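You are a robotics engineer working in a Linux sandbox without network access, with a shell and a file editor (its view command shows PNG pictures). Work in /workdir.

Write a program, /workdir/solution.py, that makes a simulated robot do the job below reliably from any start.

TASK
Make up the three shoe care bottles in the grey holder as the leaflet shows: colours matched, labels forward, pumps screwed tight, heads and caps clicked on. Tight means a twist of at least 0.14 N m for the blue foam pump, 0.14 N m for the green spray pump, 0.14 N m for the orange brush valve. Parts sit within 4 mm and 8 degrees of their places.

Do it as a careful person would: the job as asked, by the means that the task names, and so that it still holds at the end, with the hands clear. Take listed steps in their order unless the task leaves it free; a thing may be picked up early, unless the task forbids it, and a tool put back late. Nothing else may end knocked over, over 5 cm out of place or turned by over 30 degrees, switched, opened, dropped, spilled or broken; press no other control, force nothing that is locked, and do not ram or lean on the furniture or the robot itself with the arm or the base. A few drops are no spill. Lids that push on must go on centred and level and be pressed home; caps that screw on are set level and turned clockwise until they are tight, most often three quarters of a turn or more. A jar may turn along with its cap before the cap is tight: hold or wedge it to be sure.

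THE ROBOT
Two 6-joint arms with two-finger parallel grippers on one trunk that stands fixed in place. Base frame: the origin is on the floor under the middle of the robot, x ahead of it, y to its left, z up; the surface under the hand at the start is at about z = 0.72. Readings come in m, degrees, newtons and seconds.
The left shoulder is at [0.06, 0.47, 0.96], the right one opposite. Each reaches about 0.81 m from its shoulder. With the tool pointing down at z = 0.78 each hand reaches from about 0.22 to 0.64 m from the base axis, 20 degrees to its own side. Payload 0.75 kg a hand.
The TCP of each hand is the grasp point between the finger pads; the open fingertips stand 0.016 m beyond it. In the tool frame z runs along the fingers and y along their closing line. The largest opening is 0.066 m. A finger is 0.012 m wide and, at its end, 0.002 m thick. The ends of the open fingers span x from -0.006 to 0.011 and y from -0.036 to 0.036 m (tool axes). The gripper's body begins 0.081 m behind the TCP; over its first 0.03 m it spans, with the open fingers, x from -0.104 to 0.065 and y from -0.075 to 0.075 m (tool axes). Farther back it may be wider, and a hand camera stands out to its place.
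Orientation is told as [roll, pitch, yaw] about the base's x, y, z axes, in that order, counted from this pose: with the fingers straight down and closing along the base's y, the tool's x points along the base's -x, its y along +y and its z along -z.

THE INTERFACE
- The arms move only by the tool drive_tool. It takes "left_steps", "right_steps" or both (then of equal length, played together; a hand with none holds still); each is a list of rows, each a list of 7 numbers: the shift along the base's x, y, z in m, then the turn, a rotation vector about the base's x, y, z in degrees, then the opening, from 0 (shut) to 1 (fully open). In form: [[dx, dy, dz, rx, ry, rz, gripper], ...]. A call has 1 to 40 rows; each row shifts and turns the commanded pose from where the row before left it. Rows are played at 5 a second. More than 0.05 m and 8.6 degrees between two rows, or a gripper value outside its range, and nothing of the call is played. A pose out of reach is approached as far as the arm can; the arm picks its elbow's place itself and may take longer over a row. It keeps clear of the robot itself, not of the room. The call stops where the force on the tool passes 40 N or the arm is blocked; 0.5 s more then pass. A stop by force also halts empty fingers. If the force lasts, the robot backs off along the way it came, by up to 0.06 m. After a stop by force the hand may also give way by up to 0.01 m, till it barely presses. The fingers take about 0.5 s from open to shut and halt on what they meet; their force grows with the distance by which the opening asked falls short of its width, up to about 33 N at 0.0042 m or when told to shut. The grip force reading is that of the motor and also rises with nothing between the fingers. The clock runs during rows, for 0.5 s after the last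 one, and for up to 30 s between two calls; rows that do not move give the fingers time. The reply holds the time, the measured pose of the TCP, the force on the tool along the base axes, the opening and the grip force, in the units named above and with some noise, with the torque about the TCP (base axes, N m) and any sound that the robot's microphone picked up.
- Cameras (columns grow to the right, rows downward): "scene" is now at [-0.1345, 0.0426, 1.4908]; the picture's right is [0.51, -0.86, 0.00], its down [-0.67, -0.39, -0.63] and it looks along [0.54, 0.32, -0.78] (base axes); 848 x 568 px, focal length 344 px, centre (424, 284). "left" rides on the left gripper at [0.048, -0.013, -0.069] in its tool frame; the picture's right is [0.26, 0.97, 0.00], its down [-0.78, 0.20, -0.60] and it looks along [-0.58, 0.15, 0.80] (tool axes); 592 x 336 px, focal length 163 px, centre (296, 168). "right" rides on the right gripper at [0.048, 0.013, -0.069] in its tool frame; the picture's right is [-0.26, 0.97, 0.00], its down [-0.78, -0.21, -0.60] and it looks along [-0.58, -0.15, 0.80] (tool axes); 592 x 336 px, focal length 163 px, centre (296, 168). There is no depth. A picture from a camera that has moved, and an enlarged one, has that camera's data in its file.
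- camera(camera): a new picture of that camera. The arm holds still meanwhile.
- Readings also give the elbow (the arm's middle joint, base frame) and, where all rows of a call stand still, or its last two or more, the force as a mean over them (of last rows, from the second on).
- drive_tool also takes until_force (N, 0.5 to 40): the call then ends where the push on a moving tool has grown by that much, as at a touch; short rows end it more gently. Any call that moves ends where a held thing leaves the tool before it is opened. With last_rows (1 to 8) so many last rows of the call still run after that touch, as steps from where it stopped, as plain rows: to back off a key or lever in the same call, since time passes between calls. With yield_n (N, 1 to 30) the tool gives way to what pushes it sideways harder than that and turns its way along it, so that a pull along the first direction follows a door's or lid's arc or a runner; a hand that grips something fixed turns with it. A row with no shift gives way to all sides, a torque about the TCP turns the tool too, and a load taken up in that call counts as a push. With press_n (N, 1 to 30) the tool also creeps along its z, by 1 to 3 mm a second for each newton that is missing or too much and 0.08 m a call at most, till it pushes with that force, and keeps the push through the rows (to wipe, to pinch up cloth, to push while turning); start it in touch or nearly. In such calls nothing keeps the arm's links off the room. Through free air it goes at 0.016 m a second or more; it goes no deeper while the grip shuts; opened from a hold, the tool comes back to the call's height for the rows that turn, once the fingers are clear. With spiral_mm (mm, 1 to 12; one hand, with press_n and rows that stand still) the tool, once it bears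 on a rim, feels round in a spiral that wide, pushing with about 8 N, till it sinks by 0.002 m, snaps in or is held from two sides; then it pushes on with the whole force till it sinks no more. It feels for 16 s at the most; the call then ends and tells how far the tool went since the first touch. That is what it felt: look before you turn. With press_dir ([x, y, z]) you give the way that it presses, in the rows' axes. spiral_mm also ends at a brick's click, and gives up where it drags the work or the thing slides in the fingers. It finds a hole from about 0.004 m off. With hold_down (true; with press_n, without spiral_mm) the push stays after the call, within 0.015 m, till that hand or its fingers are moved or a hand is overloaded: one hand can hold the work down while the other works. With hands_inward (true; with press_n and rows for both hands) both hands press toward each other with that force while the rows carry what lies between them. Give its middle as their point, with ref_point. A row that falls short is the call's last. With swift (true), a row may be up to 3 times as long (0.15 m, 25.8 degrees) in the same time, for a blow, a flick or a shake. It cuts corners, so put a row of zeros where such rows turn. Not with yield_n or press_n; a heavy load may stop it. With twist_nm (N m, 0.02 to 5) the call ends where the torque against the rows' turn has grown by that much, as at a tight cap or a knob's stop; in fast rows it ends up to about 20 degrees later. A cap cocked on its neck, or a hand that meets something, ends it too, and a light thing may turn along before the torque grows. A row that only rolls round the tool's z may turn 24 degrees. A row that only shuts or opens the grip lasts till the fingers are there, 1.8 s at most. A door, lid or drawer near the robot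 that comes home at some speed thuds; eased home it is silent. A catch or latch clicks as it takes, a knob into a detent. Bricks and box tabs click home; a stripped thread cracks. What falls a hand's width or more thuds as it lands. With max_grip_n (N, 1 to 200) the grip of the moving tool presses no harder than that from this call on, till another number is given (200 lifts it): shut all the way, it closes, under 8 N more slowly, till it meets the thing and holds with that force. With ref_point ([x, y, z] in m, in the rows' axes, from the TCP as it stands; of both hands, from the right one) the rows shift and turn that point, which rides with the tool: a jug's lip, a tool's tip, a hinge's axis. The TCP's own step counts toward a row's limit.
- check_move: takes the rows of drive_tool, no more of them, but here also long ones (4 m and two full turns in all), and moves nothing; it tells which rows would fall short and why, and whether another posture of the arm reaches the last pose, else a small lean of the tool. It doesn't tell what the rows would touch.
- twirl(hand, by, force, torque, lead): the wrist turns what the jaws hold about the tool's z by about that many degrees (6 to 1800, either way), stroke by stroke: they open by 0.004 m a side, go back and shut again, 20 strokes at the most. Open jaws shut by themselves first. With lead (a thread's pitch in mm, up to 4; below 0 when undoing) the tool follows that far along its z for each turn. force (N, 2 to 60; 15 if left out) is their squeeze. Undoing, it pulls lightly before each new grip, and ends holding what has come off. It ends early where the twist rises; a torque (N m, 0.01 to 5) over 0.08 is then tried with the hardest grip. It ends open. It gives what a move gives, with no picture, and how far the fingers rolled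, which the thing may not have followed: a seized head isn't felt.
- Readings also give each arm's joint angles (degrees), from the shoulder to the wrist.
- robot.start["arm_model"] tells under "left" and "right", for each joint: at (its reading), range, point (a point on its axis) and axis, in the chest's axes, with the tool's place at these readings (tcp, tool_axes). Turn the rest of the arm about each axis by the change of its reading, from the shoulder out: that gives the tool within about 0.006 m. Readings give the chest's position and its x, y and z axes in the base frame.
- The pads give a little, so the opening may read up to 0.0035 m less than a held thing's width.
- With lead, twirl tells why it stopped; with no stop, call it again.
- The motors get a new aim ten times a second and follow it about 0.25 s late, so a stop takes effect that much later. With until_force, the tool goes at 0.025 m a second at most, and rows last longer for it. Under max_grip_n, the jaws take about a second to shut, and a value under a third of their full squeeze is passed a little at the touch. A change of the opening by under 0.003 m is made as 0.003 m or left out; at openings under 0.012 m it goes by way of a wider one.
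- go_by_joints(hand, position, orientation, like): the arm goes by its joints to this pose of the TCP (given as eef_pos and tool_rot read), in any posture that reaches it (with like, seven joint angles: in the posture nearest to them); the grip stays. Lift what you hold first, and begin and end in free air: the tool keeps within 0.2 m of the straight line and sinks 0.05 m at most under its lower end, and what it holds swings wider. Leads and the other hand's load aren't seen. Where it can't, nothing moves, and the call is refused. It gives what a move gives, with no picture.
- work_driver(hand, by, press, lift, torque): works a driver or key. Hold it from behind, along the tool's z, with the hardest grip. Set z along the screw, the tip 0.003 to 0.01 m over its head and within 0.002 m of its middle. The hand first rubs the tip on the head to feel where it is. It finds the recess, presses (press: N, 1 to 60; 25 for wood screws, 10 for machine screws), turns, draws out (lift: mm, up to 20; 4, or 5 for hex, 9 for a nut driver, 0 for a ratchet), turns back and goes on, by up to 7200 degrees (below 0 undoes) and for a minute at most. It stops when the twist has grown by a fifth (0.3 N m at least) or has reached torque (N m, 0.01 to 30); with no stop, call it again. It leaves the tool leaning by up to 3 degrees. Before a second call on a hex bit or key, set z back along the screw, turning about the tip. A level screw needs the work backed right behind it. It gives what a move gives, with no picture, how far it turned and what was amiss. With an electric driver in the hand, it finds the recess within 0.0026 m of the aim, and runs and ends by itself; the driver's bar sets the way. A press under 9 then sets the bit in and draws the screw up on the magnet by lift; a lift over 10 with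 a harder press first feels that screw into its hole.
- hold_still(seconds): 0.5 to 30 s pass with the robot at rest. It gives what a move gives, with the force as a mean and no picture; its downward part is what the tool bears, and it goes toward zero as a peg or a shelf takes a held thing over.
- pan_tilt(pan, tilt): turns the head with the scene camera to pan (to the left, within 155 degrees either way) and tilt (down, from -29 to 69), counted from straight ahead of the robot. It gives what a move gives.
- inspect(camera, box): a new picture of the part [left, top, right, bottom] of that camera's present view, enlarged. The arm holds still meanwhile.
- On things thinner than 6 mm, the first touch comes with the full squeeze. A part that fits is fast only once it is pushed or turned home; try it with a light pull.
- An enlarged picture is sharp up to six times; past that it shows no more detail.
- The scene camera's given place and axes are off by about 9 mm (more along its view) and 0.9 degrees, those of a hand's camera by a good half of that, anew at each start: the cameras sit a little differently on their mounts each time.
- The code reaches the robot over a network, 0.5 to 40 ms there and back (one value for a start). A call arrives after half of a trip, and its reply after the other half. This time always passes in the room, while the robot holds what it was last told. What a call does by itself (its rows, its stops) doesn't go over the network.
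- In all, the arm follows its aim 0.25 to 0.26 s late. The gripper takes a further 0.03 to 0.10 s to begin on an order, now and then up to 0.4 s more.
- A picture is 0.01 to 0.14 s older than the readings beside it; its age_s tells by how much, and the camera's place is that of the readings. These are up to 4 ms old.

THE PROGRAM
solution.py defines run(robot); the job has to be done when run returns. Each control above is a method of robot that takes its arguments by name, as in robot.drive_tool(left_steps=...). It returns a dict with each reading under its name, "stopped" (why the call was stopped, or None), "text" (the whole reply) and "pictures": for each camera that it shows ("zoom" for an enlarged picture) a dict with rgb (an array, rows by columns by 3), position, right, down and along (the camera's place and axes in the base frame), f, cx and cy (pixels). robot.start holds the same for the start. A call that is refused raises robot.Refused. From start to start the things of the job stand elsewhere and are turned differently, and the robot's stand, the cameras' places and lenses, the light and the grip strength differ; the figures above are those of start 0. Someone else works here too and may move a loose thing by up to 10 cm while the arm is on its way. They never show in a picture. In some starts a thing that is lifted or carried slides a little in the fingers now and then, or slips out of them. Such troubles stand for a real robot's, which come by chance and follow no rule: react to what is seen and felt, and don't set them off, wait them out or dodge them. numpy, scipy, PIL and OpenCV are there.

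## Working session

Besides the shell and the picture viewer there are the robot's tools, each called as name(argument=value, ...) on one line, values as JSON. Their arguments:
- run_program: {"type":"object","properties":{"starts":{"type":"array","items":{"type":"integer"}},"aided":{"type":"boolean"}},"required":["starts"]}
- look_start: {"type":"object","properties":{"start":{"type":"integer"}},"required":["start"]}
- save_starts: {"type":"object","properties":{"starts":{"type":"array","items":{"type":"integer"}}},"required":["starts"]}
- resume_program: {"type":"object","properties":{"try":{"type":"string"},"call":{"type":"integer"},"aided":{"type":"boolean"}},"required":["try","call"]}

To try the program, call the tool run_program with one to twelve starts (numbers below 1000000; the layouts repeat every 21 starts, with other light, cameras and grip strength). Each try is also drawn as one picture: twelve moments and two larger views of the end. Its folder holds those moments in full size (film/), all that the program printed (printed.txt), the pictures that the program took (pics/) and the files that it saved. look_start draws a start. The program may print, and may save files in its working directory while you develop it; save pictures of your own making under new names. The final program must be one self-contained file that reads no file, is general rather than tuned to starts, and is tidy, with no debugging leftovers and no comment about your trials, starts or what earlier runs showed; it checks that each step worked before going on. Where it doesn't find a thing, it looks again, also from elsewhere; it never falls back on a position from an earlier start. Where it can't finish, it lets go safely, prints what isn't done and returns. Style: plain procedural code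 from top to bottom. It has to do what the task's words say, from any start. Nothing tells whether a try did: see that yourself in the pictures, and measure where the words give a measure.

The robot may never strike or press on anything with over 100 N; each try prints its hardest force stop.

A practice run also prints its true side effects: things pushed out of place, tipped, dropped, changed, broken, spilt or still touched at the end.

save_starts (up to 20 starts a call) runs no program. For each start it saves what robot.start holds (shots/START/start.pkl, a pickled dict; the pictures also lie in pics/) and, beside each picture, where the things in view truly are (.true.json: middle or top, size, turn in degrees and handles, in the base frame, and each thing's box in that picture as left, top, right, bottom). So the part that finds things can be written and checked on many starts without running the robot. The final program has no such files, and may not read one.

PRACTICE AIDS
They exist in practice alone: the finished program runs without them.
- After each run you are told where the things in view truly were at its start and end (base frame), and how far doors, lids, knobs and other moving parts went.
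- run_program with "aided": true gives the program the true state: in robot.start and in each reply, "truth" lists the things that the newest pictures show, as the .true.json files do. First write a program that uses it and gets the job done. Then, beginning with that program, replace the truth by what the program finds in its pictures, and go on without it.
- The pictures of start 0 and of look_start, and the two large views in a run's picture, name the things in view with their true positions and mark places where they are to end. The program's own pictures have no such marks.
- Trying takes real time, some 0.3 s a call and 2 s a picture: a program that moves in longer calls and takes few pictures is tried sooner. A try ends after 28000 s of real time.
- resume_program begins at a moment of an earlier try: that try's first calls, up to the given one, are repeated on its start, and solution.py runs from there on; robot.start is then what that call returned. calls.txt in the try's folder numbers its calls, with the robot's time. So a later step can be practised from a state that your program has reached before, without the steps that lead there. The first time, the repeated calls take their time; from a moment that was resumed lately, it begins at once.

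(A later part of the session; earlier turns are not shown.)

```bash
cd /workdir && cat src/e_look.py
```

```text
# ---------------------------------------------------------------- looking

def hand_body(arm, margin=1.5):
    return thing("hand", pose=arm.tool, solids=hand_shape(arm.side, arm.width, margin))


def finger_body(tool, width):
    return thing("fingers", pose=tool, solids=finger_shape(width, 1.5))


def limb_bodies(arm):
    """The upper arm and the forearm, as things that may hide others."""
    chain = links(arm, arm.q + arm.state[ZEROS])
    return [thing("limb", pose=frame(chain.places[k], swing(UP, chain.places[k + 1] - chain.places[k])),
                  solids=[block((-55, -55, -50), (55, 55, 320))]) for k in (1, 2)]


def placed(cell):
    """Everything whose place is known."""
    return [body for body in [cell.holder, cell.rack, *cell.parts] if body.pose is not None]


def lens_now(cell, arm):
    """A hand's camera, or the scene camera, as it stands, with what of the robot may be in its way."""
    screens = [finger_body(each.tool, each.width) if each is arm else hand_body(each) for each in cell.arms]
    screens += [limb for each in cell.arms if each is not arm for limb in limb_bodies(each)]
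    pose = arm.tool @ true_mount(arm) if arm else cell.lens.pose
    return Record(**{**vars(arm.lens if arm else cell.lens), "pose": pose, "screens": screens})


def take_view(cell, arm=None, points=None):
    """A picture from a hand's camera or the scene camera, enlarged round the points if any are given."""
    name = arm.name if arm else "scene"
    if points is None:
        picture = cell.robot.camera(camera=name)["pictures"][name]
    else:
        lens = lens_now(cell, arm)
        pixels = np.clip(project(lens, points)[0], 0, lens.size)
        half = np.clip((np.ptp(pixels, axis=0) / lens.size).max(), 1 / 6, 0.98) * lens.size / 2
        centre = np.clip((pixels.max(0) + pixels.min(0)) / 2, half, lens.size - half)
        picture = cell.robot.inspect(camera=name, box=[int(v) for v in np.r_[centre - half, centre + half]])["pictures"]["zoom"]
    return view_from(cell, arm, picture)


def view_from(cell, arm, picture):
    view = make_view(picture)
    if arm:
        arm.q = joints_for(arm, view.pose @ inverse(arm.mount))
        place_hand(arm)
    lens = lens_now(cell, arm)
    view.arm, view.pose, view.screens = arm, lens.pose, lens.screens
    return view


def camera_rates(arm):
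    """How the hand's camera moves with each figure of the calibration."""
    poses = [true_tool(arm, arm.q, state) @ true_mount(arm, state) for state in arm.state + 1e-5 * np.eye(31, 30)]
    return np.array([twist_between(poses[-1], pose) for pose in poses[:-1]]).T / 1e-5


def forget_local(arm):
    """The calibration's local rest holds only near the posture in which it was measured."""
    keep = np.ones(30)
    keep[LOCAL] = np.exp(-np.abs(arm.q - arm.looked_from).max() / (25 * DEG) - 0.03)
    arm.spread = arm.spread * np.outer(keep, keep) + np.diag((1 - keep ** 2) * CALIBRATION_SIGMA ** 2)
    arm.looked_from = arm.q


def learn(arm, rates, camera):
    """Takes a fitted camera pose into the arm's calibration."""
    gain = arm.spread @ rates.T @ np.linalg.inv(camera.spread)
    arm.state = arm.state + gain @ camera.twist
    arm.spread = arm.spread - gain @ (camera.spread - camera.remains) @ gain.T


def hull_points(body):
    return np.vstack([piece.points for piece in body.solids])


def core(body):
    """The middle of a part's coloured body."""
    return carry(body.pose, body.solids[0].middle)


def standing(body):
    return abs(body.pose[2, 2]) > 0.99


def flat_on_table(body):
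    """Whether a thing stands or lies square on the table."""
    square = standing(body) or abs(body.pose[2, 2]) < 0.02
    return square and abs(carry(body.pose, hull_points(body))[:, 2].min() - TABLE_Z) < 0.8 * MM


def slack(cell, body, scale=1.0):
    """How far a thing may be from where it is thought to be. A round one is taken not to spin."""
    holders = [arm for arm in cell.arms if body is arm.load]
    if holders:
        tight = min(scale, 2.5)
        spread = likely((0.7 * scale, 0.4 * tight, 0.7 * scale), (0.5 * tight, scale, 0.5 * tight), holders[0].tool[:3, :3])
    elif body is cell.holder:
        spread = likely(0, 0)
    elif body is cell.rack:
        spread = likely((0.3, 0.3, 0), (0, 0, 0.15))
    elif body.fitted:
        spread = likely((0.4, 0.4, 0.15), (0.15, 0.15, 0.6))
    elif flat_on_table(body):
        spread = likely((scale, scale, 0.03), (0.02, 0.02, 2 * scale))
    else:
        spread = likely(0.5 * scale, (0.5 if standing(body) else 1.2) * scale)
    spin = np.r_[0, 0, 0, body.pose[:3, 2]] * (body.kind in KINDS[1:])
    keep = np.eye(6) - np.outer(spin, spin)
    return keep @ spread @ keep + likely(0, 0)


def merit_of(result):
    return 2 * result.agreed[0] - result.expected[0]


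def refit(cell, body, views):
    """Tries poses ever farther round a thing's present one, and keeps the one that fits the views best."""
    start, others, tries = body.pose, placed(cell), []
    for scale in (0, 3, 8, 20) if any(body is arm.load for arm in cell.arms) else (0, 3, 8):
        if tries and max(share for _, share, _ in tries) > 0.75:
            break
        body.pose = start
        moved = mover([body], core(body), slack(cell, body, max(scale, 1)))
        if scale:
            moved.twist = search(views, [body], others, moved.spread, moved.pivot, 0.4 * scale)
            body.pose, moved.twist = motion(moved.twist, moved.pivot) @ start, np.zeros(6)
        result = fit(views, [body], others, [moved], (3, 2, 1.2, 1.0) if scale else ())
        tries.append((merit_of(result) - 2 * scale, result.share[0], body.pose))
    log("  refit", body.name, *[f"{m:.0f} {s:.2f} {tw(twist_between(start, p))}" for m, s, p in tries])  #DBG
    _, share, pose = max(tries, key=lambda each: each[0])
    body.pose = pose if share > 0.5 else start
    return share if share > 0.5 else tries[0][1]


def refine(cell, views, focus=(), scale=2.0):
    """Fits the cameras and the known things to views of one moment. Things in focus may be further off.

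    Each thing is left with the number of edge samples that should show, and the share of them that do.
    Returns whether the views as a whole fit.
    """
    for body in placed(cell):
        body.expected, body.share = 0, 0
    bodies = [b for b in placed(cell) if any(in_picture(v, project(v, carry(b.pose, hull_points(b)))[0]).any() for v in views)]
    loads = [arm.load for arm in cell.arms]
    before = {member: member.pose for member in views + placed(cell) + [s for v in views for s in v.screens]}
    head = mover([v for v in views if not v.arm], cell.lens.pose[:3, 3], cell.lens_spread + likely(0.15, 0.008))
    hands, reach = {}, 2.5 * scale if focus else 2.5
    for number, arm in enumerate(cell.arms):
        own = [v for v in views if v.arm is arm]
        if own or arm.load in bodies:
            forget_local(arm)
            rates = camera_rates(arm)
            riders = [v.screens[number] for v in views] + [b for b in bodies if b is arm.load]
            hand = hands[arm] = mover(own + riders, (arm.tool @ true_mount(arm))[:3, 3], rates @ arm.spread @ rates.T + likely(0.05, 0.02))
            hand.rates = rates
            if own and np.sqrt(np.trace(hand.spread[:3, :3]) + 0.06 * np.trace(hand.spread[3:, 3:])) > 5 * MM:
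                hand.twist = -search(own[:1], [b for b in bodies if b not in loads], [], hand.spread, hand.pivot, 6.0)
                reach = max(reach, 9)
    stacks = [[part for part in cell.parts if part.fitted and part.colour == colour] for colour in COLOURS]
    groups = [[b] for b in bodies if not b.fitted] + [stack for stack in stacks if stack]
    movers = [mover(group, core(group[0]), slack(cell, group[0], scale if group[0] in focus else 1.0)) for group in groups]
    reaches = [r for r in (9, 6, 4) if r < 1.3 * reach] + [2.5, 1.5, 1.0]
    result = fit(views, bodies, cell.bench, movers + [head, *hands.values()], reaches)
    note_fit(cell, views, bodies, result, hands, head, movers)  #DBG
    good = result.share > 0.5
    if result.agreed[good].sum() < max(40, 0.35 * result.expected.sum()):
        for member, pose in before.items():
            member.pose = pose
        return False
    cell.lens.pose, cell.lens_spread = motion(head.twist, head.pivot) @ cell.lens.pose, head.remains
    for body, expected, share in zip(bodies, result.expected, result.share):
        body.expected, body.share = expected, share
        if share < 0.5 and body not in loads and not body.fitted:
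            body.pose = before[body]
        free = body.colour and not body.fitted and (len(views) > 1 or body not in loads)
        if free and expected > 30 and share < (0.7 if body in focus else 0.45):
            body.share = refit(cell, body, views)
    for arm, hand in hands.items():
        learn(arm, hand.rates, hand)
        if arm.load is not None:
            arm.in_hand = inverse(true_tool(arm, arm.q)) @ arm.load.pose
        place_hand(arm)
    return True


def calibrate_mount(arm, view):
    """Finds from the fingertips in a view where the camera sits on its hand."""
    fingers = thing("fingers", pose=frame(), solids=finger_shape(arm.width))
    lens = Record(**{**vars(view), "pose": arm.mount, "screens": []})
    camera = mover([lens], arm.mount[:3, 3], np.diag(CALIBRATION_SIGMA[MOUNT] ** 2))
    camera.twist = -search([lens], [fingers], [], camera.spread, camera.pivot, 4.0)
    if fit([lens], [fingers], [], [camera], (4, 3, 2, 1.5, 1.0, 0.7)).share[0] < 0.65:
        return False
    camera.remains = camera.remains + likely(0.3, 0)
    learn(arm, np.eye(30)[MOUNT], camera)
    return True


# ---------------------------------------------------------------- finding things

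def unexplained(view, colour, pale, bodies):
    """Pixels, a few millimetres apart, in patches of the colour that no known thing accounts for."""
    strength = view.maps[TONES.index(colour)]
    mask = ((strength > 0.11) & (strength < 0.36) if pale else strength > 0.27).astype(np.uint8)
    scale = view.f * MM / np.linalg.norm(on_level(view, view.centre, TABLE_Z) - view.pose[:3, 3])
    known = np.zeros_like(mask)
    for body in bodies:
        for piece in body.solids + body.marks:
            pixels, depth = project(view, carry(body.pose, piece.points))
            if piece.tone == colour and depth.min() > 0.01:
                cv2.fillConvexPoly(known, cv2.convexHull(np.clip(pixels, -5000, 5000).round().astype(np.int32)), 1)
    disc = cv2.getStructuringElement(cv2.MORPH_ELLIPSE, (int(np.clip(5 * scale, 3, 25)) | 1,) * 2)
    mask = cv2.morphologyEx(mask & ~cv2.dilate(known, disc), cv2.MORPH_OPEN, disc)
    step = int(np.clip(2.2 * scale, 1, 12))
    rows, columns = np.nonzero(cv2.dilate(mask, disc)[::step, ::step])
    return np.c_[columns, rows] * float(step), max(1.3, 1.8 * scale)


def resting_axes(kind, fallen):
    """The ways in which a thing of this kind may stand or lie."""
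    def lying(headings, tilts):
        return [about(2, h * DEG) @ about(1, t * DEG) for h in headings for t in tilts]
    if kind == "holder":
        return list(about(2, np.array([-3, 0, 3]) * DEG))
    if kind == "pump":
        return lying(range(0, 360, 12), (90, 60, 115)) + [np.eye(3)]
    upright = list(about(2, np.arange(0, 90, 9) * DEG)) if kind == "bottle" else [np.eye(3)]
    return upright + (lying(range(0, 360, 15), (90,)) + lying([0], (180,) * (kind != "bottle")) if fallen else [])


def guesses(view, body, pixels, blur, fallen=False, perches=()):
    """The best few poses that put the body's middle on one of the pixels, resting on the table or on one of the perches."""
    centre, found = body.solids[0].middle, []
    for axes, perch in itertools.product(resting_axes(body.kind, fallen), [None, *perches]):
        height = ((centre - hull_points(body)) @ axes[2]).max()
        spots = on_level(view, pixels, TABLE_Z + height + (hull_points(perch)[:, 2].max() if perch else 0))
        spots = spots[(spots[:, 0] > 0.15) & (spots[:, 0] < 0.78) & (np.abs(spots[:, 1]) < 0.75)]
        if perch:
            spots = spots[clearance(spots[:, None] - height * UP, [perch]) < 2 * MM]
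        patches = np.unique(np.floor(spots[:, :2] / 0.09), axis=0, return_inverse=True)[1].ravel()
        for patch in np.unique(patches):
            near = spots[patches == patch]
            body.pose = frame(near.mean(0) - axes @ centre, axes)
            scores = motion_scores(view, visible_edges(view, [body], []), frame(near - near.mean(0)), blur)
            found.append((scores.max(), near[scores.argmax()], axes))
    best = []
    for _, spot, axes in sorted(found, key=lambda guess: -guess[0]):
        alike = [a for s, a in best if np.linalg.norm(s - spot) < 0.015]
        if len(best) < 5 and len(alike) < 3 and all(a[:, 2] @ axes[:, 2] < 0.9 for a in alike):
            best.append((spot, axes))
    body.pose = None
    return [frame(spot - axes @ centre, axes) for spot, axes in best]


def find(cell, part, views, fallen=False, hunches=()):
    """Looks for a part in the views, at some poses and on the table, and gives it the pose that fits them all best."""
    part.pose = None
    others, best, best_merit = placed(cell), None, 15
    for part.pose in hunches:
        result = fit(views, [part], others, [mover([part], core(part), slack(cell, part, 3))], (4, 2.5, 1.5, 1.0))
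        if result.share[0] > 0.6 and merit_of(result) > best_merit:
            best, best_merit, share = part.pose, merit_of(result), result.share[0]
    for view in views:
        pixels, blur = unexplained(view, part.colour, part.kind == "cap", others)
        for guess in guesses(view, part, pixels, blur, fallen, [cell.holder, cell.rack] * cell.upset):
            part.pose = guess
            for on_table in [True] * bool(flat_on_table(part)) + [False] * (part.kind == "pump" or fallen):
                part.pose = guess
                free = likely((4, 4, 15), 12, swing(UP, unit(core(part) - view.pose[:3, 3])))
                own = fit([view], [part], others, [mover([part], core(part), slack(cell, part, 5) if on_table else free)], (6, 4, 3, 2, 1.2))
                if own.share[0] > 0.5:
                    result = fit(views, [part], others, [mover([part], core(part), slack(cell, part, 4))], (9, 6, 4, 2.5, 1.5, 1.0))
                    merit = merit_of(result) * (1 if on_table else 0.85) * (1 if part.kind == "pump" or guess[2, 2] > 0.9 else 0.85)
                    note_guess(cell, part, own, result, views.index(view))  #DBG
                    if merit > best_merit:
                        best, best_merit, share = part.pose, merit, result.share[0]
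        if best is not None and share > 0.7 and best_merit > 75:
            break
    part.pose = best
    return best is not None


def find_holder(cell, view):
    """Finds the holder, and the rack beside it."""
    holder, rack, scores = cell.holder, cell.rack, []
    for holder.pose in guesses(view, holder, np.mgrid[:view.size[0]:2.5, :view.size[1]:2.5].reshape(2, -1).T, 2.0):
        result = fit([view], [holder], [], [mover([holder], core(holder), likely(6, (1, 1, 3)))], (8, 6, 4, 3))
        scores.append((result.share[0], holder.pose))
    share, pose = max(scores, key=lambda score: score[0], default=(0, None))
    holder.pose = None
    if share > 0.4:
        holder.pose = frame(on_level(view, project(view, pose[:3, 3])[0], TABLE_Z), about(2, heading(pose[:3, 0])))
        rack.pose = holder.pose @ frame((-0.073, -0.225, 0))
        rack.pose = motion(search([view], [rack], [], likely((12, 12, 0), (0, 0, 2)), core(rack), 7.0), core(rack)) @ rack.pose
    return holder.pose is not None


def calibrate_scene(cell, views):
    """Fits the scene camera to the holder and the rack, which stand flat on the table."""
    head = mover(views, cell.lens.pose[:3, 3], likely(12, 1.0))
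    flat = [mover([body], core(body), likely((8, 8, 0), (0, 0, 2))) for body in (cell.holder, cell.rack)]
    result = fit(views, [cell.holder, cell.rack], [], flat + [head], (8, 6, 4, 3, 2, 1.5, 1.0))
    cell.lens.pose, cell.lens_spread = views[0].pose, likely(2.0, 0.2)
    return result.share[0] > 0.5


def label_evidence(bottle, view, bodies):
    """For each face of a bottle, how many points of a label's white bands are in sight, and how many are white."""
    grid = np.array([(-21.3, y, z) for y in np.linspace(-12, 12, 5) for z in (14, 20, 26, 32, 67, 71, 74)]) * MM
    counts = np.zeros((4, 2))
    for face in range(4):
        pose = bottle.pose @ frame(axes=about(2, face * np.pi / 2))
        points = carry(pose, grid)
        sights = view.pose[:3, 3] - points
        slant = unit(sights) @ -pose[:3, 0]
        width = slant * 42 * MM * view.f / np.linalg.norm(sights, axis=1)
        seen = clear_sight(view, points, bodies) & (slant > 0.2) & (width > 10)
        strength = read_map(view.maps[TONES.index(bottle.colour)], project(view, points[seen])[0])
        white = read_map(view.maps[TONES.index("white")], project(view, points[seen])[0])
        counts[face] = seen.sum(), np.sum((strength < 0.16) & (white > 0.55))
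    return counts


def end_faces(part):
    """Points on the foot and on the top of a head or a cap, and the way that each of the two faces."""
    body = part.solids[0]
    disc = np.vstack([ring(0, share * body.points[:, 0].max(), int(30 * share) + 1) for share in (0, 0.15, 0.3, 0.5, 0.7)])
    return carry(part.pose, disc + np.outer((0, 2), body.middle)[:, None]), np.outer((-1, 1), part.pose[:3, 2])


def end_evidence(part, view, bodies):
    """Above 0 if the view shows the foot of a head or a cap open or its top closed, below 0 if the reverse."""
    evidence = 0.0
    for sign, points, normal in zip((1, -1), *end_faces(part)):
        sight = view.pose[:3, 3] - points[0]
        slant = unit(sight) @ normal
        note_end(part, view, points, normal, sign, slant, bodies)  #DBG
        if slant > 0.4 and slant * view.f * MM > 0.7 * np.linalg.norm(sight) and clear_sight(view, points, bodies).all():
            dark, usual = np.percentile(read_map(view.brightness, project(view, points)[0]), (8, 65))
            evidence += sign * np.clip((0.72 - dark / (usual + 1)) / 0.1, -1, 1)
    return evidence
```

```bash
cd /workdir && sed -n 1,290p src/f_plan.py
```

```text
# ---------------------------------------------------------------- clearance

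PAD = np.array([3.2, 0, 12]) * MM
FAR = 20 * MM
GAP = 3.5 * MM
BACK_OFF = 0.065

# The robot keeps its hands from behind and below this edge, a little off its own deck.
DECK_FRONT, DECK_TOP = 0.19, 0.835

# What else stands at the bench, in the holder's axes (mm): cloth, tray, tin, tub, the dryer with its
# handle and plug, and the things along the walls.
BENCH = [((54, -104, 0), (300, 152, 3.5)), ((-160, 276, 0), (34, 474, 23)), ((152, -250, 0), (232, -170, 27)),
         ((105, 190, 0), (280, 315, 64)), ((55, -800, 10), (420, -303, 330)), ((85, -800, 320), (420, -290, 600)),
         ((22, -334, 57), (55, -321, 71)), ((22, -334, 189), (55, -321, 203)), ((108, -303, 0), (160, -282, 45)),
         ((55, 345, 0), (240, 490, 45)), ((260, -290, 0), (500, 520, 240)), ((-200, 490, 0), (500, 800, 110))]
BENCH_DRUMS = [(102, -180, (0, 26, 38)), (22, -327.3, (57, 203, 6.5))]


def bench(holder):
    bodies = [thing("bench", pose=holder.pose, solids=[block(low, high)]) for low, high in BENCH]
    return bodies + [thing("bench", pose=holder.pose @ frame((x * MM, y * MM, 0)), solids=[drum(*size)])
                     for x, y, size in BENCH_DRUMS]


def skin(solids, spacing):
    """Points spread over the faces of some solids, and twice as closely along their edges."""
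    points = []
    for piece in solids:
        hull = ConvexHull(piece.points)
        for triangle, normal, others in zip(piece.points[hull.simplices], hull.equations[:, :3], hull.neighbors):
            count = int(4 * np.linalg.norm(np.ptp(triangle, axis=0)) / spacing) + 1
            shares = np.array([(i, j, count - i - j) for i in range(count + 1) for j in range(count + 1 - i)])
            on_edge = np.any((shares == 0) & (hull.equations[others, :3] @ normal < 0.9), axis=1)
            points.append(np.c_[shares / count @ triangle, np.where(np.any(shares == count, axis=1), 0, 2 - on_edge)])
    points = np.vstack(points)
    points = points[np.argsort(points[:, 3], kind="stable")]
    cells = np.round(points[:, :3] / spacing * np.where(points[:, 3:] < 2, 2, 1))
    return points[np.unique(np.c_[cells, points[:, 3] < 2], axis=0, return_index=True)[1], :3]


def hand_skin(side):
    """Points on a shut hand, how each moves as it opens, and the margin that each is to keep."""
    end, knuckle, *rest = hand_shape(side, 0)[2:]
    finger = np.vstack([end.points, skin([end], 7 * MM), skin([knuckle], 11 * MM)])
    rest = np.vstack([skin(rest[:3], 15 * MM), skin(rest[3:4], 11 * MM), skin(rest[4:], 25 * MM)])
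    points = np.vstack([finger, finger * (1, -1, 1), rest])
    slide = np.outer(np.repeat([0.5, -0.5, 0], [len(finger), len(finger), len(rest)]), (0, 1, 0))
    outermost = np.unique(np.vstack([piece.points for piece in hand_shape(side, 0.045)]), axis=0)
    return Record(points=points, slide=slide, outermost=outermost, margins=np.interp(points[:, 2], (-0.15, -0.07, 0.016), (4 * MM, 2.5 * MM, 0.3 * MM)))


def obstacles(cell, *but):
    return [body for body in placed(cell) + cell.bench if body not in but]


def clearance(points, bodies, margins=0.0, floor=TABLE_Z):
    """For each set of points, how far it keeps from the table and the bodies, up to FAR."""
    flat = points.reshape(-1, 3)
    least = flat[:, 2] - floor
    reach = FAR + np.max(margins)
    if len(flat):
        columns = flat.T.copy()
        low, high = columns.min(1), columns.max(1)
    for body in bodies if len(flat) else []:
        extent = carry(body.pose, hull_points(body))
        start, end = extent.min(0) - reach, extent.max(0) + reach
        if np.any(start > high) or np.any(end < low):
            continue
        near = np.flatnonzero((columns[2] < end[2]) & (columns[1] > start[1]) & (columns[1] < end[1]))
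        near = near[(columns[0, near] > start[0]) & (columns[0, near] < end[0])]
        local = carry(inverse(body.pose), flat[near])
        for piece in body.solids:
            least[near] = np.minimum(least[near], (piece.planes[:, :3] @ local.T + piece.planes[:, 3:]).max(0))
    return np.minimum((least.reshape(points.shape[:-1]) - margins).min(-1), FAR)


def hand_clearance(arm, tools, openings, bodies, floor=TABLE_Z, caution=1.0):
    openings, hand = np.broadcast_to(openings, len(tools)), arm.skin
    return np.concatenate([clearance(carry(tools[k:k + 100], hand.points + openings[k:k + 100, None, None] * hand.slide),
                                     bodies, caution * hand.margins, floor) for k in range(0, len(tools) or 1, 100)])


def snag(part, shifts, bodies):
    """How far the shifts would drive a part into the bodies, beyond what it touches already."""
    points = carry(part.pose, part.skin)
    depths = np.zeros(len(shifts))
    for body in bodies:
        rooms = clearance(points + np.vstack([np.zeros(3), shifts])[:, None], [body], floor=0)
        depths = np.maximum(depths, min(rooms[0], 0) - rooms[1:])
    return depths


def posture_room(arm, q):
    """How far the joints are from their stops, the hand's cameras from the forearm, and the hand from the deck (as an angle)."""
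    chain = links(arm, q)
    cameras = carry(chain.tool, np.array([(-111, 0, -130), (-74, 0, -145), (66, 0, -95)]) * MM) - chain.places[..., 3:4, :]
    outermost = carry(chain.tool, arm.skin.outermost)
    off_deck = np.maximum(outermost[..., 0] - DECK_FRONT, outermost[..., 2] - DECK_TOP).min(-1)
    return np.minimum.reduce([joint_room(q), angle_between(cameras, -chain.axes[..., 3:4, :]).min(-1) - 22 * DEG, off_deck * DEG / (2 * MM)])


# ---------------------------------------------------------------- choosing grips
# A hold is the tool's pose in a part's own axes. A part that cannot go straight to its seat is
# put down at a free spot on the table and taken afresh from there.

SEAT_HEIGHT = dict(bottle=5.7 * MM, pump=89 * MM, head=28.3 * MM, cap=18.3 * MM)
PARENT = dict(pump="bottle", head="pump", cap="pump")
RISE = dict(bottle=0.05, pump=0.09, head=0.03, cap=0.045)
RELAY_COST = 2.5

# The angles from upright at which a part may be put down, the best first.
SET_DOWN_TILTS = dict(bottle=[0], pump=[90, 70, 110, 45, 135], head=[0, 90, 25], cap=[0, 90, 20])

# Where the pads may take a part: height on its axis and width (mm), cost, and whether it can be fitted so.
GRIP_PLACES = dict(bottle=[(56, 42, 0, True), (72, 42, 0.6, True)],
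                   pump=[(9.5, 35.2, 0, True), (-10, 12.8, 1.5, False), (-32, 4.4, 3, False)],
                   head=[(9, 20.6, 0, True)], cap=[(26, 34.4, 0, True)])

# Where it may be pinched in a tight place: range of heights and width (mm), the angle by which the
# closing line is turned towards the axis, how much more or less that may be, and the room (mm) forfeited.
PINCH_PLACES = dict(bottle=[(92, 98, 23.4, 0, 3, 0)], head=[(5, 15, 20.6, 0, 25, 0)], cap=[(14, 36, 34.4, 0, 25, 0)],
                    pump=[(3, 15, 35.2, 0, 15, 0), (-12, -5, 12.8, 0, 15, 0.5), (-48, -25, 4.4, 0, 15, 1),
                          (-57, -48, 4.4, 0, 15, 2.5), (13, 13, 26, 90, 10, 1.2), (31, 37, 6, 0, 15, 1.5)])


def part_named(cell, kind, colour):
    return next(part for part in cell.parts if (part.kind, part.colour) == (kind, colour))


def parent_of(cell, part):
    return part_named(cell, PARENT[part.kind], part.colour) if part.kind in PARENT else cell.holder


def seat_of(cell, part, above=0.0):
    """Where a part is to end, or a height above that."""
    parent = parent_of(cell, part)
    base = parent.pose if parent.fitted or parent is cell.holder else seat_of(cell, parent)
    across = 0.075 * (1 - COLOURS.index(part.colour)) if part.kind == "bottle" else 0
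    return base @ frame((0, across, SEAT_HEIGHT[part.kind] + above))


def fixtures(cell):
    return [body for body in obstacles(cell) if body.fitted or not body.colour]


def stacks_to_come(cell, part):
    """Stand-ins for what will be in the holder by the time that this part is fitted."""
    kinds = KINDS[:KINDS.index(part.kind) + 1]
    return [Record(pose=seat_of(cell, other), solids=other.solids) for other in cell.parts
            if other.kind in kinds and other is not part and not other.fitted]


def grips_of(part, arm):
    """The usual holds on a part, by grip and by the headings round it that are alike."""
    faces, turns = (range(0, 360, 90), [0]) if part.kind == "bottle" else ([0], range(0, 360, 15))
    rows = [(height * MM, width * MM, cost + 0.8 * (lean < 0), fits, lean * DEG, face * DEG)
            for height, width, cost, fits in GRIP_PLACES[part.kind] for lean in range(-140, 141, 10) for face in faces]
    height, width, cost, fits, lean, face = map(np.array, zip(*rows))
    holds = tool_pose(np.outer(height, UP)[:, None], face[:, None] + np.array(turns) * DEG, lean[:, None]) @ frame(-PAD)
    keep = hand_clearance(arm, holds[:, 0], width + 2 * GAP, [thing(part.kind, part.colour, frame())], -1) > 1.5 * MM
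    return Record(holds=holds[keep], width=width[keep], cost=cost[keep], fits=fits[keep])


def gripped(part, in_hand):
    """A part's pose in the hand, once the closing fingers have centred it and turned it square."""
    axis, height = in_hand[:3, 2], carry(inverse(in_hand), PAD)[2]
    lengthwise = abs(axis[1]) > 0.7
    centre = carry(in_hand, UP * (13 * MM if lengthwise else height))
    square = swing(axis, axis * ((0, 1, 0) if lengthwise else (1, 0, 1)))
    if part.kind == "bottle" and height < 87 * MM:
        face = square @ in_hand[:3, np.abs(in_hand[1, :2]).argmin()]
        square = swing(face, face * (1, 0, 1)) @ square
    return motion(np.r_[0, -centre[1], 0, turn_vector(square)], centre) @ in_hand


def hold_costs(arm, grips, pose, rise, bodies=None, wanted=True):
    """What it costs to come in, take a part at this pose and lift it (or the reverse), by grip and heading.

    Without bodies only the arm's reach counts.
    """
    tools = pose @ grips.holds
    q = joints_to_reach(arm, np.stack([tools, tools @ frame((0, 0, -BACK_OFF)), shifted(tools, rise * UP)]))
    room = np.where(np.abs(q - q[0]).max((0, -1)) < 40 * DEG, posture_room(arm, q).min(0), -1)
    slope = np.abs(tools[..., 2, 1])
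    costs = 1.5 * np.exp(-room.clip(0) / (6 * DEG)) + 0.8 * (1 + tools[..., 2, 2]) + 3 * slope ** 2 + grips.cost[:, None]
    alive = np.nonzero((room > 2.5 * DEG) & (tools[..., 2, 2] < 0.1) & (slope < 0.75) & np.reshape(wanted, (-1, 1)))
    least = np.full(len(alive[0]), FAR)
    for back, lift in ((0, 0), (1, 0), (0.25, 0), (0.6, 0), (0, 0.3), (0, 1)) if bodies is not None else ():
        moved = shifted(tools[alive] @ frame((0, 0, -back * BACK_OFF)), lift * rise * UP)
        openings = grips.width[alive[0]] + (0 if lift else 2 * GAP)
        least = np.minimum(least, hand_clearance(arm, moved, openings, bodies, TABLE_Z - 1.5 * MM) - 3 * MM * back)
        alive, least = tuple(index[least > 0] for index in alive), least[least > 0]
    result = np.full(costs.shape, np.inf)
    result[alive] = costs[alive] + 2.5 * np.exp(-least / (2.5 * MM))
    return result


def lift_for(part, bodies):
    """How far a part has to be lifted to come free; 0 if something is over it."""
    heights = np.arange(1, 11) * 0.01
    free = (clearance(carry(part.pose, part.skin) + np.outer(heights, UP)[:, None], bodies) > 0) & (heights > 0.035)
    count = free.argmax() + 1 if free.any() else 4
    return heights[count - 1] if snag(part, np.outer(heights[:count], UP), bodies).max() < 3 * MM else 0


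def pick_costs(cell, part, bodies):
    """The costs of the usual holds on a part where it lies; holds like those that failed cost more."""
    lift = lift_for(part, bodies)
    costs = np.array([hold_costs(arm, part.grips, part.pose, lift, bodies, lift > 0) for arm in cell.arms])
    return costs + 2.0 * likeness(part.pose @ part.grips.holds, part.failed)


def likeness(tools, others):
    """For each tool pose, roughly how many of the others are like it."""
    return sum(np.exp(-np.sum(((tools - other)[..., :3, :] * (3, 3, 3, 70)) ** 2, axis=(-1, -2))) for other in others)


def best_hold(cell, grips, start, end, pose):
    """The plan with the cheapest arm and grip that serve at both ends, given the hold costs there."""
    total = start.min(2) + end.min(2)
    arm, grip = np.unravel_index(total.argmin(), total.shape)
    return Record(cost=total[arm, grip], arm=cell.arms[arm], hold=grips.holds[grip, start[arm, grip].argmin()],
                  width=grips.width[grip], way=-UP, lift=None, final=False,
                  pose=pose, tool=pose @ grips.holds[grip, end[arm, grip].argmin()])


def free_spots(cell, part, bodies, tilt):
    """Poses on the open table in which a part could be put down, by spot and turn, and a cost for each."""
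    spots = carry(cell.holder.pose, np.mgrid[-0.175:0:0.025, -0.46:0.25:0.025, 0:1].reshape(3, -1).T)
    axes = about(2, np.arange(0, 360, 30 if tilt else 15 if part.kind == "bottle" else 360) * DEG) @ about(1, tilt * DEG)
    centre = part.solids[0].middle
    poses = frame(spots[:, None] + ((centre - hull_points(part)) @ axes[0, 2]).max() * UP - axes @ centre, axes)
    room = clearance(spots[:, None] + np.vstack([ring(0.008, 0.04, 16), ring(0.008, 0.02, 8)]), bodies, floor=0)[:, None]
    tail = carry(poses, np.outer((0.6, 1), UP) * hull_points(part)[:, 2].min())
    tail[..., 2] = TABLE_Z + 0.0175
    clear = (room > -8 * MM) & (clearance(tail, bodies, floor=0) > 12 * MM)
    return poses, np.where(clear, 1 - room / FAR, np.inf)


def plan_relay(cell, part, grips, start, end, bodies, best):
    """A plan, if there is a better one than the best so far, that takes a part to a free spot.

    start has the costs of the grips where the part lies, end those of its usual grips at its seat.
    """
    for rank, tilt in enumerate(SET_DOWN_TILTS[part.kind]):
        if best.cost > 20 or not rank:
            poses, costs = free_spots(cell, part, bodies, tilt)
            best = best_spot(cell, part, grips, start, end, bodies, best, poses, costs + 1.5 * rank)
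    return best


def best_spot(cell, part, grips, start, end, bodies, best, poses, costs):
    """Tries the most promising of some set-down poses, and returns the better of their plans and the best so far."""
    spots = poses[:, 0, :3, 3]
    distances = np.array([np.linalg.norm(spots[:, :2] - arm.shoulder[:2], axis=1) for arm in cell.arms])
    strain = (np.maximum(distances - 0.48, 0) / 0.1) ** 2 + (np.maximum(0.27 - distances, 0) / 0.04) ** 2
    merit = costs.min(1) + 0.5 * np.linalg.norm(spots - core(part), axis=1)
    merit += sum((strain + np.minimum(each.min((1, 2)), 50)[:, None]).min(0) for each in (start, end))
    options = []
    for _ in range(6):
        spot = merit.argmin()
        merit[np.linalg.norm(spots - spots[spot], axis=1) < 0.06] = np.inf
        options += [(poses[spot, k], costs[spot, k]) for k in np.flatnonzero(np.isfinite(costs[spot]))]

    def by_way_of(pose, cost, around):
        down, up = (np.array([hold_costs(arm, these, pose, 0.04, around, np.isfinite(each).any(1))
                              for arm, each in zip(cell.arms, other_end)]) for these, other_end in ((grips, start), (part.grips, end)))
        plan = best_hold(cell, grips, start, down, pose)
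        plan.cost += cost + RELAY_COST + min(best_hold(cell, part.grips, up, end, pose).cost, 20)
        return plan

    bounds = [by_way_of(*option, None).cost for option in options]
    for tried, k in enumerate(np.argsort(bounds)[:24]):
        if bounds[k] + 0.7 < best.cost and (tried < 8 or best.cost > 20):
            best = min(best, by_way_of(*options[k], bodies), key=lambda plan: plan.cost)
    return best


def seat_costs(cell, part, bodies):
    seat = seat_of(cell, part)
    costs = np.array([hold_costs(arm, part.grips, seat, RISE[part.kind], bodies, part.grips.fits) for arm in cell.arms])
    return costs + 2.0 * likeness(seat @ part.grips.holds, part.failed)


def plan_move(cell, part, bodies, due, keep_clear):
    """How to take a part by a usual grip, to its seat if it is due and else to a free spot."""
    start, best = pick_costs(cell, part, bodies), Record(cost=np.inf)
```

```bash
cd /workdir && sed -n 291,540p src/f_plan.py
```

```text
    if not np.isfinite(start).any():
        return best
    to_come = stacks_to_come(cell, part)
    end = seat_costs(cell, part, bodies if due else fixtures(cell) + to_come)
    if due:
        best = best_hold(cell, part.grips, start, end, seat_of(cell, part))
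        best.final = True
        if best.cost < RELAY_COST + start.min() + end.min() + 1.5 or not np.isfinite(end).any():
            return best
    return plan_relay(cell, part, part.grips, start, end, obstacles(cell, part) + to_come + keep_clear, best)


def pinches(place, genes):
    """The holds, openings and ways out that rows of numbers from 0 to 1 stand for, and a toll for odd ones."""
    low, high, width, across, most_skew, forfeit = place
    spread = 2 * genes.T - 1
    height, skew, lean = low + genes[:, 0] * (high - low), spread[1] * most_skew, spread[2] * (45 if across else 180)
    pads = PAD + np.c_[2.7 * spread[3], 0 * skew, 2.3 * spread[4]] * MM
    holds = frame(np.outer(height * MM, UP), about(2, spread[5] * 2 * np.pi) @ about(0, (across + skew) * DEG))
    holds = holds @ tool_pose(12.5 * MM * UP * bool(across), np.pi * (spread[9] > 0), lean * DEG) @ frame(-pads)
    ways = unit(np.c_[spread[6], 0.4 * spread[7], -np.ones(len(genes))])
    toll = forfeit + 0.6 * spread[1] ** 2 + 0.25 * (spread[3] ** 2 + spread[4] ** 2) + 0.2 * (spread[6] ** 2 + spread[7] ** 2)
    return holds, (width / np.cos(skew * DEG) + 3 + 12 * genes[:, 8]) * MM, ways, toll * MM


def pinch_merits(arm, part, place, genes, bodies, to_beat):
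    """How much room each pinch has on its way in and out, less its tolls."""
    holds, openings, ways, toll = pinches(place, genes)
    tools = part.pose @ holds
    outs = np.einsum("nij,nj->ni", tools[:, :3, :3], ways)
    q = joints_to_reach(arm, np.stack([tools, shifted(tools, outs * BACK_OFF)]))
    reach = np.where(np.abs(q[1] - q[0]).max(1) < 40 * DEG, posture_room(arm, q).min(0), -1)
    room = np.where((reach > 1.5 * DEG) & (outs[:, 2] > 0.2) & (tools[:, 2, 2] < 0.1), 7 * MM, -1.0)
    toll = toll + 2 * MM * np.exp(-reach.clip(0) / (2 * DEG)) + 1.5 * MM * likeness(tools, part.failed)
    for back in (0, 0.065, 0.015, 0.03, 0.006, 0.046):
        k = np.flatnonzero(room - toll > to_beat)
        moved = shifted(tools[k], outs[k] * back)
        room[k] = np.minimum(room[k], hand_clearance(arm, moved, openings[k], bodies, TABLE_Z - 3 * MM, 0.15) - 0.03 * back)
        if back < 0.04:
            room[k] = np.minimum(room[k], 2 * hand_clearance(arm, moved, openings[k], [part], 0, 0) - 2 * MM)
    k = np.flatnonzero(room - toll > to_beat)
    depths = snag(part, np.vstack([outs[k] * back for back in (0.015, 0.035, 0.065)]), bodies).reshape(3, -1).max(0)
    return room - toll - np.bincount(k, 2 * np.maximum(depths - 0.7 * MM, 0), len(room))


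def best_pinch(cell, part, bodies):
    """Breeds pinches, for each arm and each place on a part, and returns the one with the most room."""
    best = Record(merit=-1.0)
    near = [body for body in bodies if np.linalg.norm(np.clip(core(part), *np.percentile(
        carry(body.pose, hull_points(body)), (0, 100), axis=0)) - core(part)) < 0.3]
    for place, arm in itertools.product(PINCH_PLACES[part.kind], cell.arms):
        if best.merit > (6 - place[5]) * MM:
            continue
        genes = cell.random.uniform(size=(5000, 10))
        merits = pinch_merits(arm, part, place, genes, near, -0.02)
        for scale in 0.24 * 0.86 ** np.arange(18):
            order = np.argsort(-merits)[:25]
            if merits[order[0]] < max(best.merit, -0.004) - 0.08 * scale:
                break
            young = np.repeat(genes[order], 12, axis=0)
            young = np.clip(young + cell.random.normal(size=young.shape) * scale * (1, 1, 0.17, 1, 1, 0.13, 1, 1, 1, 0.3), 0, 1)
            genes = np.vstack([genes[order], young])
            merits = np.r_[merits[order], pinch_merits(arm, part, place, young, near, max(merits[order[-1]], -0.02))]
        if merits.max() > best.merit:
            holds, _, ways, _ = pinches(place, genes[merits.argmax(), None])
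            best = Record(merit=merits.max(), arm=arm, hold=holds[0], way=ways[0], width=place[2] * MM)
    return best


def plan_set_down(cell, part, arm, in_hand, width, keep_clear=()):
    """How to take a part, held like this, to a free spot."""
    holds = frame(axes=about(2, np.arange(0, 360, 360 if part.kind == "bottle" else 15) * DEG)) @ inverse(in_hand)
    grips = Record(holds=holds[None], width=np.array([width]), cost=np.zeros(1))
    start = np.array([np.full((1, len(holds)), 0 if each is arm else np.inf) for each in cell.arms])
    to_come = stacks_to_come(cell, part)
    end = seat_costs(cell, part, fixtures(cell) + to_come)
    return plan_relay(cell, part, grips, start, end, obstacles(cell, part) + to_come + list(keep_clear), Record(cost=np.inf))


def plan_pinch(cell, part, pinch, keep_clear):
    """How to draw a part out of a tight place by a pinch, and take it to a free spot."""
    plan = plan_set_down(cell, part, pinch.arm, gripped(part, inverse(pinch.hold)), pinch.width, keep_clear)
    plan.hold, plan.way, plan.lift = pinch.hold, pinch.way, (part.pose @ pinch.hold)[:3, :3] @ pinch.way * BACK_OFF
    return plan


def swept_hands(part, plan):
    """The hand at the places where a plan needs room, as bodies."""
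    solids = hand_shape(plan.arm.side, plan.width + 2 * GAP, 4)
    tools = [part.pose @ plan.hold @ frame(plan.way * back) for back in (0, 0.03, BACK_OFF)]
    tools += [plan.tool @ frame((0, 0, -back)) for back in (0, 0.03, BACK_OFF)] if getattr(plan, "final", False) else []
    lifted = [Record(pose=shifted(part.pose, height * UP), solids=part.solids) for height in (0.01, 0.025)]
    return [Record(pose=tool, solids=solids) for tool in tools] + lifted


def plan_for(cell, part, due, waiting=(), keep_clear=()):
    """The next move towards taking a part, as a plan: its own, or that of a loose part in its way. None if there is none."""
    bodies, fixed, keep_clear = obstacles(cell, part), fixtures(cell), list(keep_clear)
    plan = plan_move(cell, part, bodies, due, keep_clear)
    plan.part = part
    if plan.cost < 12:
        return plan

    def clear_for(wish):
        swept = swept_hands(part, wish)
        rooms = {other: clearance(carry(other.pose, other.skin)[None], swept, floor=0)[0]
                 for other in bodies if other not in fixed and other not in waiting}
        for other in sorted(rooms, key=rooms.get) if len(waiting) < 2 else []:
            move = rooms[other] < 2 * MM and plan_for(cell, other, False, [*waiting, part], keep_clear + swept)
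            if move:
                return move

    wish = plan_move(cell, part, fixed, due, keep_clear)
    move = wish.cost < min(plan.cost - 2, 20) and clear_for(wish)
    if move or plan.cost < 20:
        return move or plan
    pinch, wish = best_pinch(cell, part, bodies), None
    if pinch.merit < 4 * MM:
        wish = best_pinch(cell, part, fixed)
        move = wish.merit > pinch.merit + 1 * MM and clear_for(wish)
    log("PINCH", part.name, round(pinch.merit / MM, 1), wish and round(wish.merit / MM, 1))  #DBG
    if not move and pinch.merit > -(3 + min(part.troubles, 4)) * MM:
        plan = min(plan, plan_pinch(cell, part, pinch, keep_clear), key=lambda each: each.cost)
        plan.part = part
    return move or (plan if np.isfinite(plan.cost) else None)


def plan_press(cell, part):
    """How to take hold of a head or a cap that rests on its seat, to press it on."""
    costs = seat_costs(cell, part, obstacles(cell, part))
    plan = best_hold(cell, part.grips, costs, costs, part.pose)
    if not np.isfinite(plan.cost):
        raise Trouble("there is no way to take the " + part.name)
    plan.part = part
    return plan


def hemmed_in(cell, part):
    """Whether a part lies over the holder, or would be hard to take once the holder fills."""
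    to_come = stacks_to_come(cell, part)
    room = clearance(carry(part.pose, part.skin)[None], to_come, 0.1, 0)[0] + 0.1
    if room < 8 * MM or room > 0.11:
        return room < 8 * MM
    now, later = (pick_costs(cell, part, fixtures(cell) + more).min() for more in ([], to_come))
    return later > now + 1.5 or (later > 4 and room < 0.07)


def next_move(cell):
    """The part to move next and its plan, if any: parts that the bottles would hem in first, then the leaflet's steps in order."""
    loose = [part for part in cell.parts if not part.fitted]
    due = [part for part in loose if part.kind == loose[0].kind]
    early = [part for part in loose if part not in due and part.troubles < 4 and hemmed_in(cell, part)]
    for part in early + sorted(due, key=lambda part: part.troubles):
        plan = plan_for(cell, part, part in due)
        if plan:
            return plan.part, plan
    return min(due, key=lambda part: part.troubles), None


# ---------------------------------------------------------------- choosing paths

def raised(arm, q, angle):
    """The joints with the hand lifted from the shoulder, and still pointing the same way."""
    tool, stiff = links(arm, q).tool, q - angle * (np.arange(6) == 1)
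    lifted = joints_for(arm, frame(links(arm, stiff).places[3] + tool[:3, 2] * HAND_LENGTH, tool[:3, :3]))
    return np.clip(lifted, JOINT_LOW, JOINT_HIGH) if np.abs(lifted - q).max() < 50 * DEG else stiff


def through(arm, nodes, fine):
    """Joint angles along straight lines through the nodes: close enough to check, or spaced as rows."""
    nodes = np.array(nodes)
    marks = np.r_[0, np.cumsum(np.abs(np.diff(nodes, axis=0) * (1, 1.4, 1, 0.45, 0.6, 0.3)).max(1) + 1e-6)]
    pace = (2.4 if arm.load is not None else 3.4) * DEG
    shares = np.linspace(0, 1, int(marks[-1] / DEG) + 2) if fine else eased(int(marks[-1] / pace) + 3)
    path = np.array([np.interp(shares * marks[-1], marks, joint) for joint in nodes.T]).T
    if arm.load is not None and arm.load.kind == "bottle" and arm.load.pose[2, 2] > 0.9:
        path[:-1] = keep_upright(arm, path[:-1])
    return path


def keep_upright(arm, path):
    """The path with the hand turned about the wrist so that its load stands plumb."""
    tools = true_tool(arm, path)
    tilts = Rotation.from_rotvec(np.cross((tools @ arm.in_hand)[:, :3, 2], UP)).as_matrix()
    return joints_to_reach(arm, frame(carry(tools, (0, 0, -HAND_LENGTH)), tilts @ tools[:, :3, :3]) @ frame((0, 0, HAND_LENGTH)))


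def path_rooms(arm, path, opening, bodies):
    """The clearance of hand, load and forearm at each point of a path, and how far the hand has come there."""
    chain, tools = links(arm, path + arm.state[ZEROS]), true_tool(arm, path)
    forearm = np.linspace(chain.places[:, 2], chain.places[:, 3], 8, axis=1)
    rooms = np.minimum(hand_clearance(arm, tools, opening, bodies), clearance(forearm, bodies, 0.04))
    if arm.load is not None:
        rooms = np.minimum(rooms, clearance(carry(tools @ arm.in_hand, arm.load.skin), bodies))
    steps = np.linalg.norm(np.diff(tools[:, :3, 3], axis=0), axis=1) + 0.1 * np.abs(np.diff(path, axis=0)).max(1)
    return rooms, np.r_[0, np.cumsum(steps)]


def ways_out(arm, q, opening, bodies):
    """Short lists of nodes that lead from q into the open, the roomiest first."""
    tool, ways = links(arm, q).tool, []
    sideways = about(2, np.arange(8) * np.pi / 4)[:, :, 0]
    for direction in [-tool[:3, 2], UP, *sideways, *unit(sideways + UP)]:
        for length in (0.03, 0.08):
            node = joints_for(arm, shifted(tool, direction * length))
            if np.abs(node - q).max() < 40 * DEG and posture_room(arm, node) > 0:
                rooms, gone = path_rooms(arm, through(arm, [q, node], True), opening, bodies)
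                ways.append((rooms[-1] + 3 * min(rooms.min() - rooms[0], 0) + 0.002 * direction[2], node))
    ways.sort(key=lambda way: -way[0])
    return [[node, raised(arm, node, angle * DEG)] for _, node in ways[:3] for angle in (8, 22)]


def plan_path(cell, arm, goal, opening, persist=True):
    """A clear path of joint angles to the goal, which keeps a held bottle upright. None if there is none."""
    other = other_arm(cell, arm)
    bodies = obstacles(cell, arm.load) + [hand_body(other, 20)] + limb_bodies(other)
    angles = (19, 30) if any(part.pose is None for part in cell.parts) else (0, 5, 11, 19, 30)
    pairs = sorted(itertools.product(angles, repeat=2), key=lambda pair: max(pair) + sum(pair))

    def routes():
        for first, last in pairs:
            yield [raised(arm, arm.q, first * DEG), raised(arm, goal, last * DEG)]
        if persist:
            outs, ins = ([[raised(arm, q, 15 * DEG)]] + ways_out(arm, q, opening, bodies) for q in (arm.q, goal))
            for between in ([], [rest_joints(arm)]):
                yield from (out + between + back[::-1] for out in outs for back in ins)

    best, best_merit = None, -2 * MM
    for route in routes():
        path, fine = (through(arm, [arm.q, *route, goal], each) for each in (False, True))
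        posture = posture_room(arm, fine)
        if np.abs(np.diff(np.vstack([arm.q, path]), axis=0)).max() > 25 * DEG or posture.min() < min(posture[0], posture[-1], 0) - DEG:
            continue
        rooms, gone = path_rooms(arm, fine, opening, bodies)
        wanted = np.minimum(0.9 * FAR, np.minimum(rooms[0] + 0.15 * gone, rooms[-1] + 0.15 * (gone[-1] - gone))) - 1 * MM
        if np.all(rooms >= wanted):
            return path
        merit = (rooms - np.minimum(wanted, 3 * MM)).min() + 0.05 * (rooms - wanted).min()
        best, best_merit = (path, merit) if merit > best_merit else (best, best_merit)
    return best if persist else None


def rest_joints(arm):
    return joints_for(arm, tool_pose((0.28, 0.5 * arm.side, 1.03)))
```

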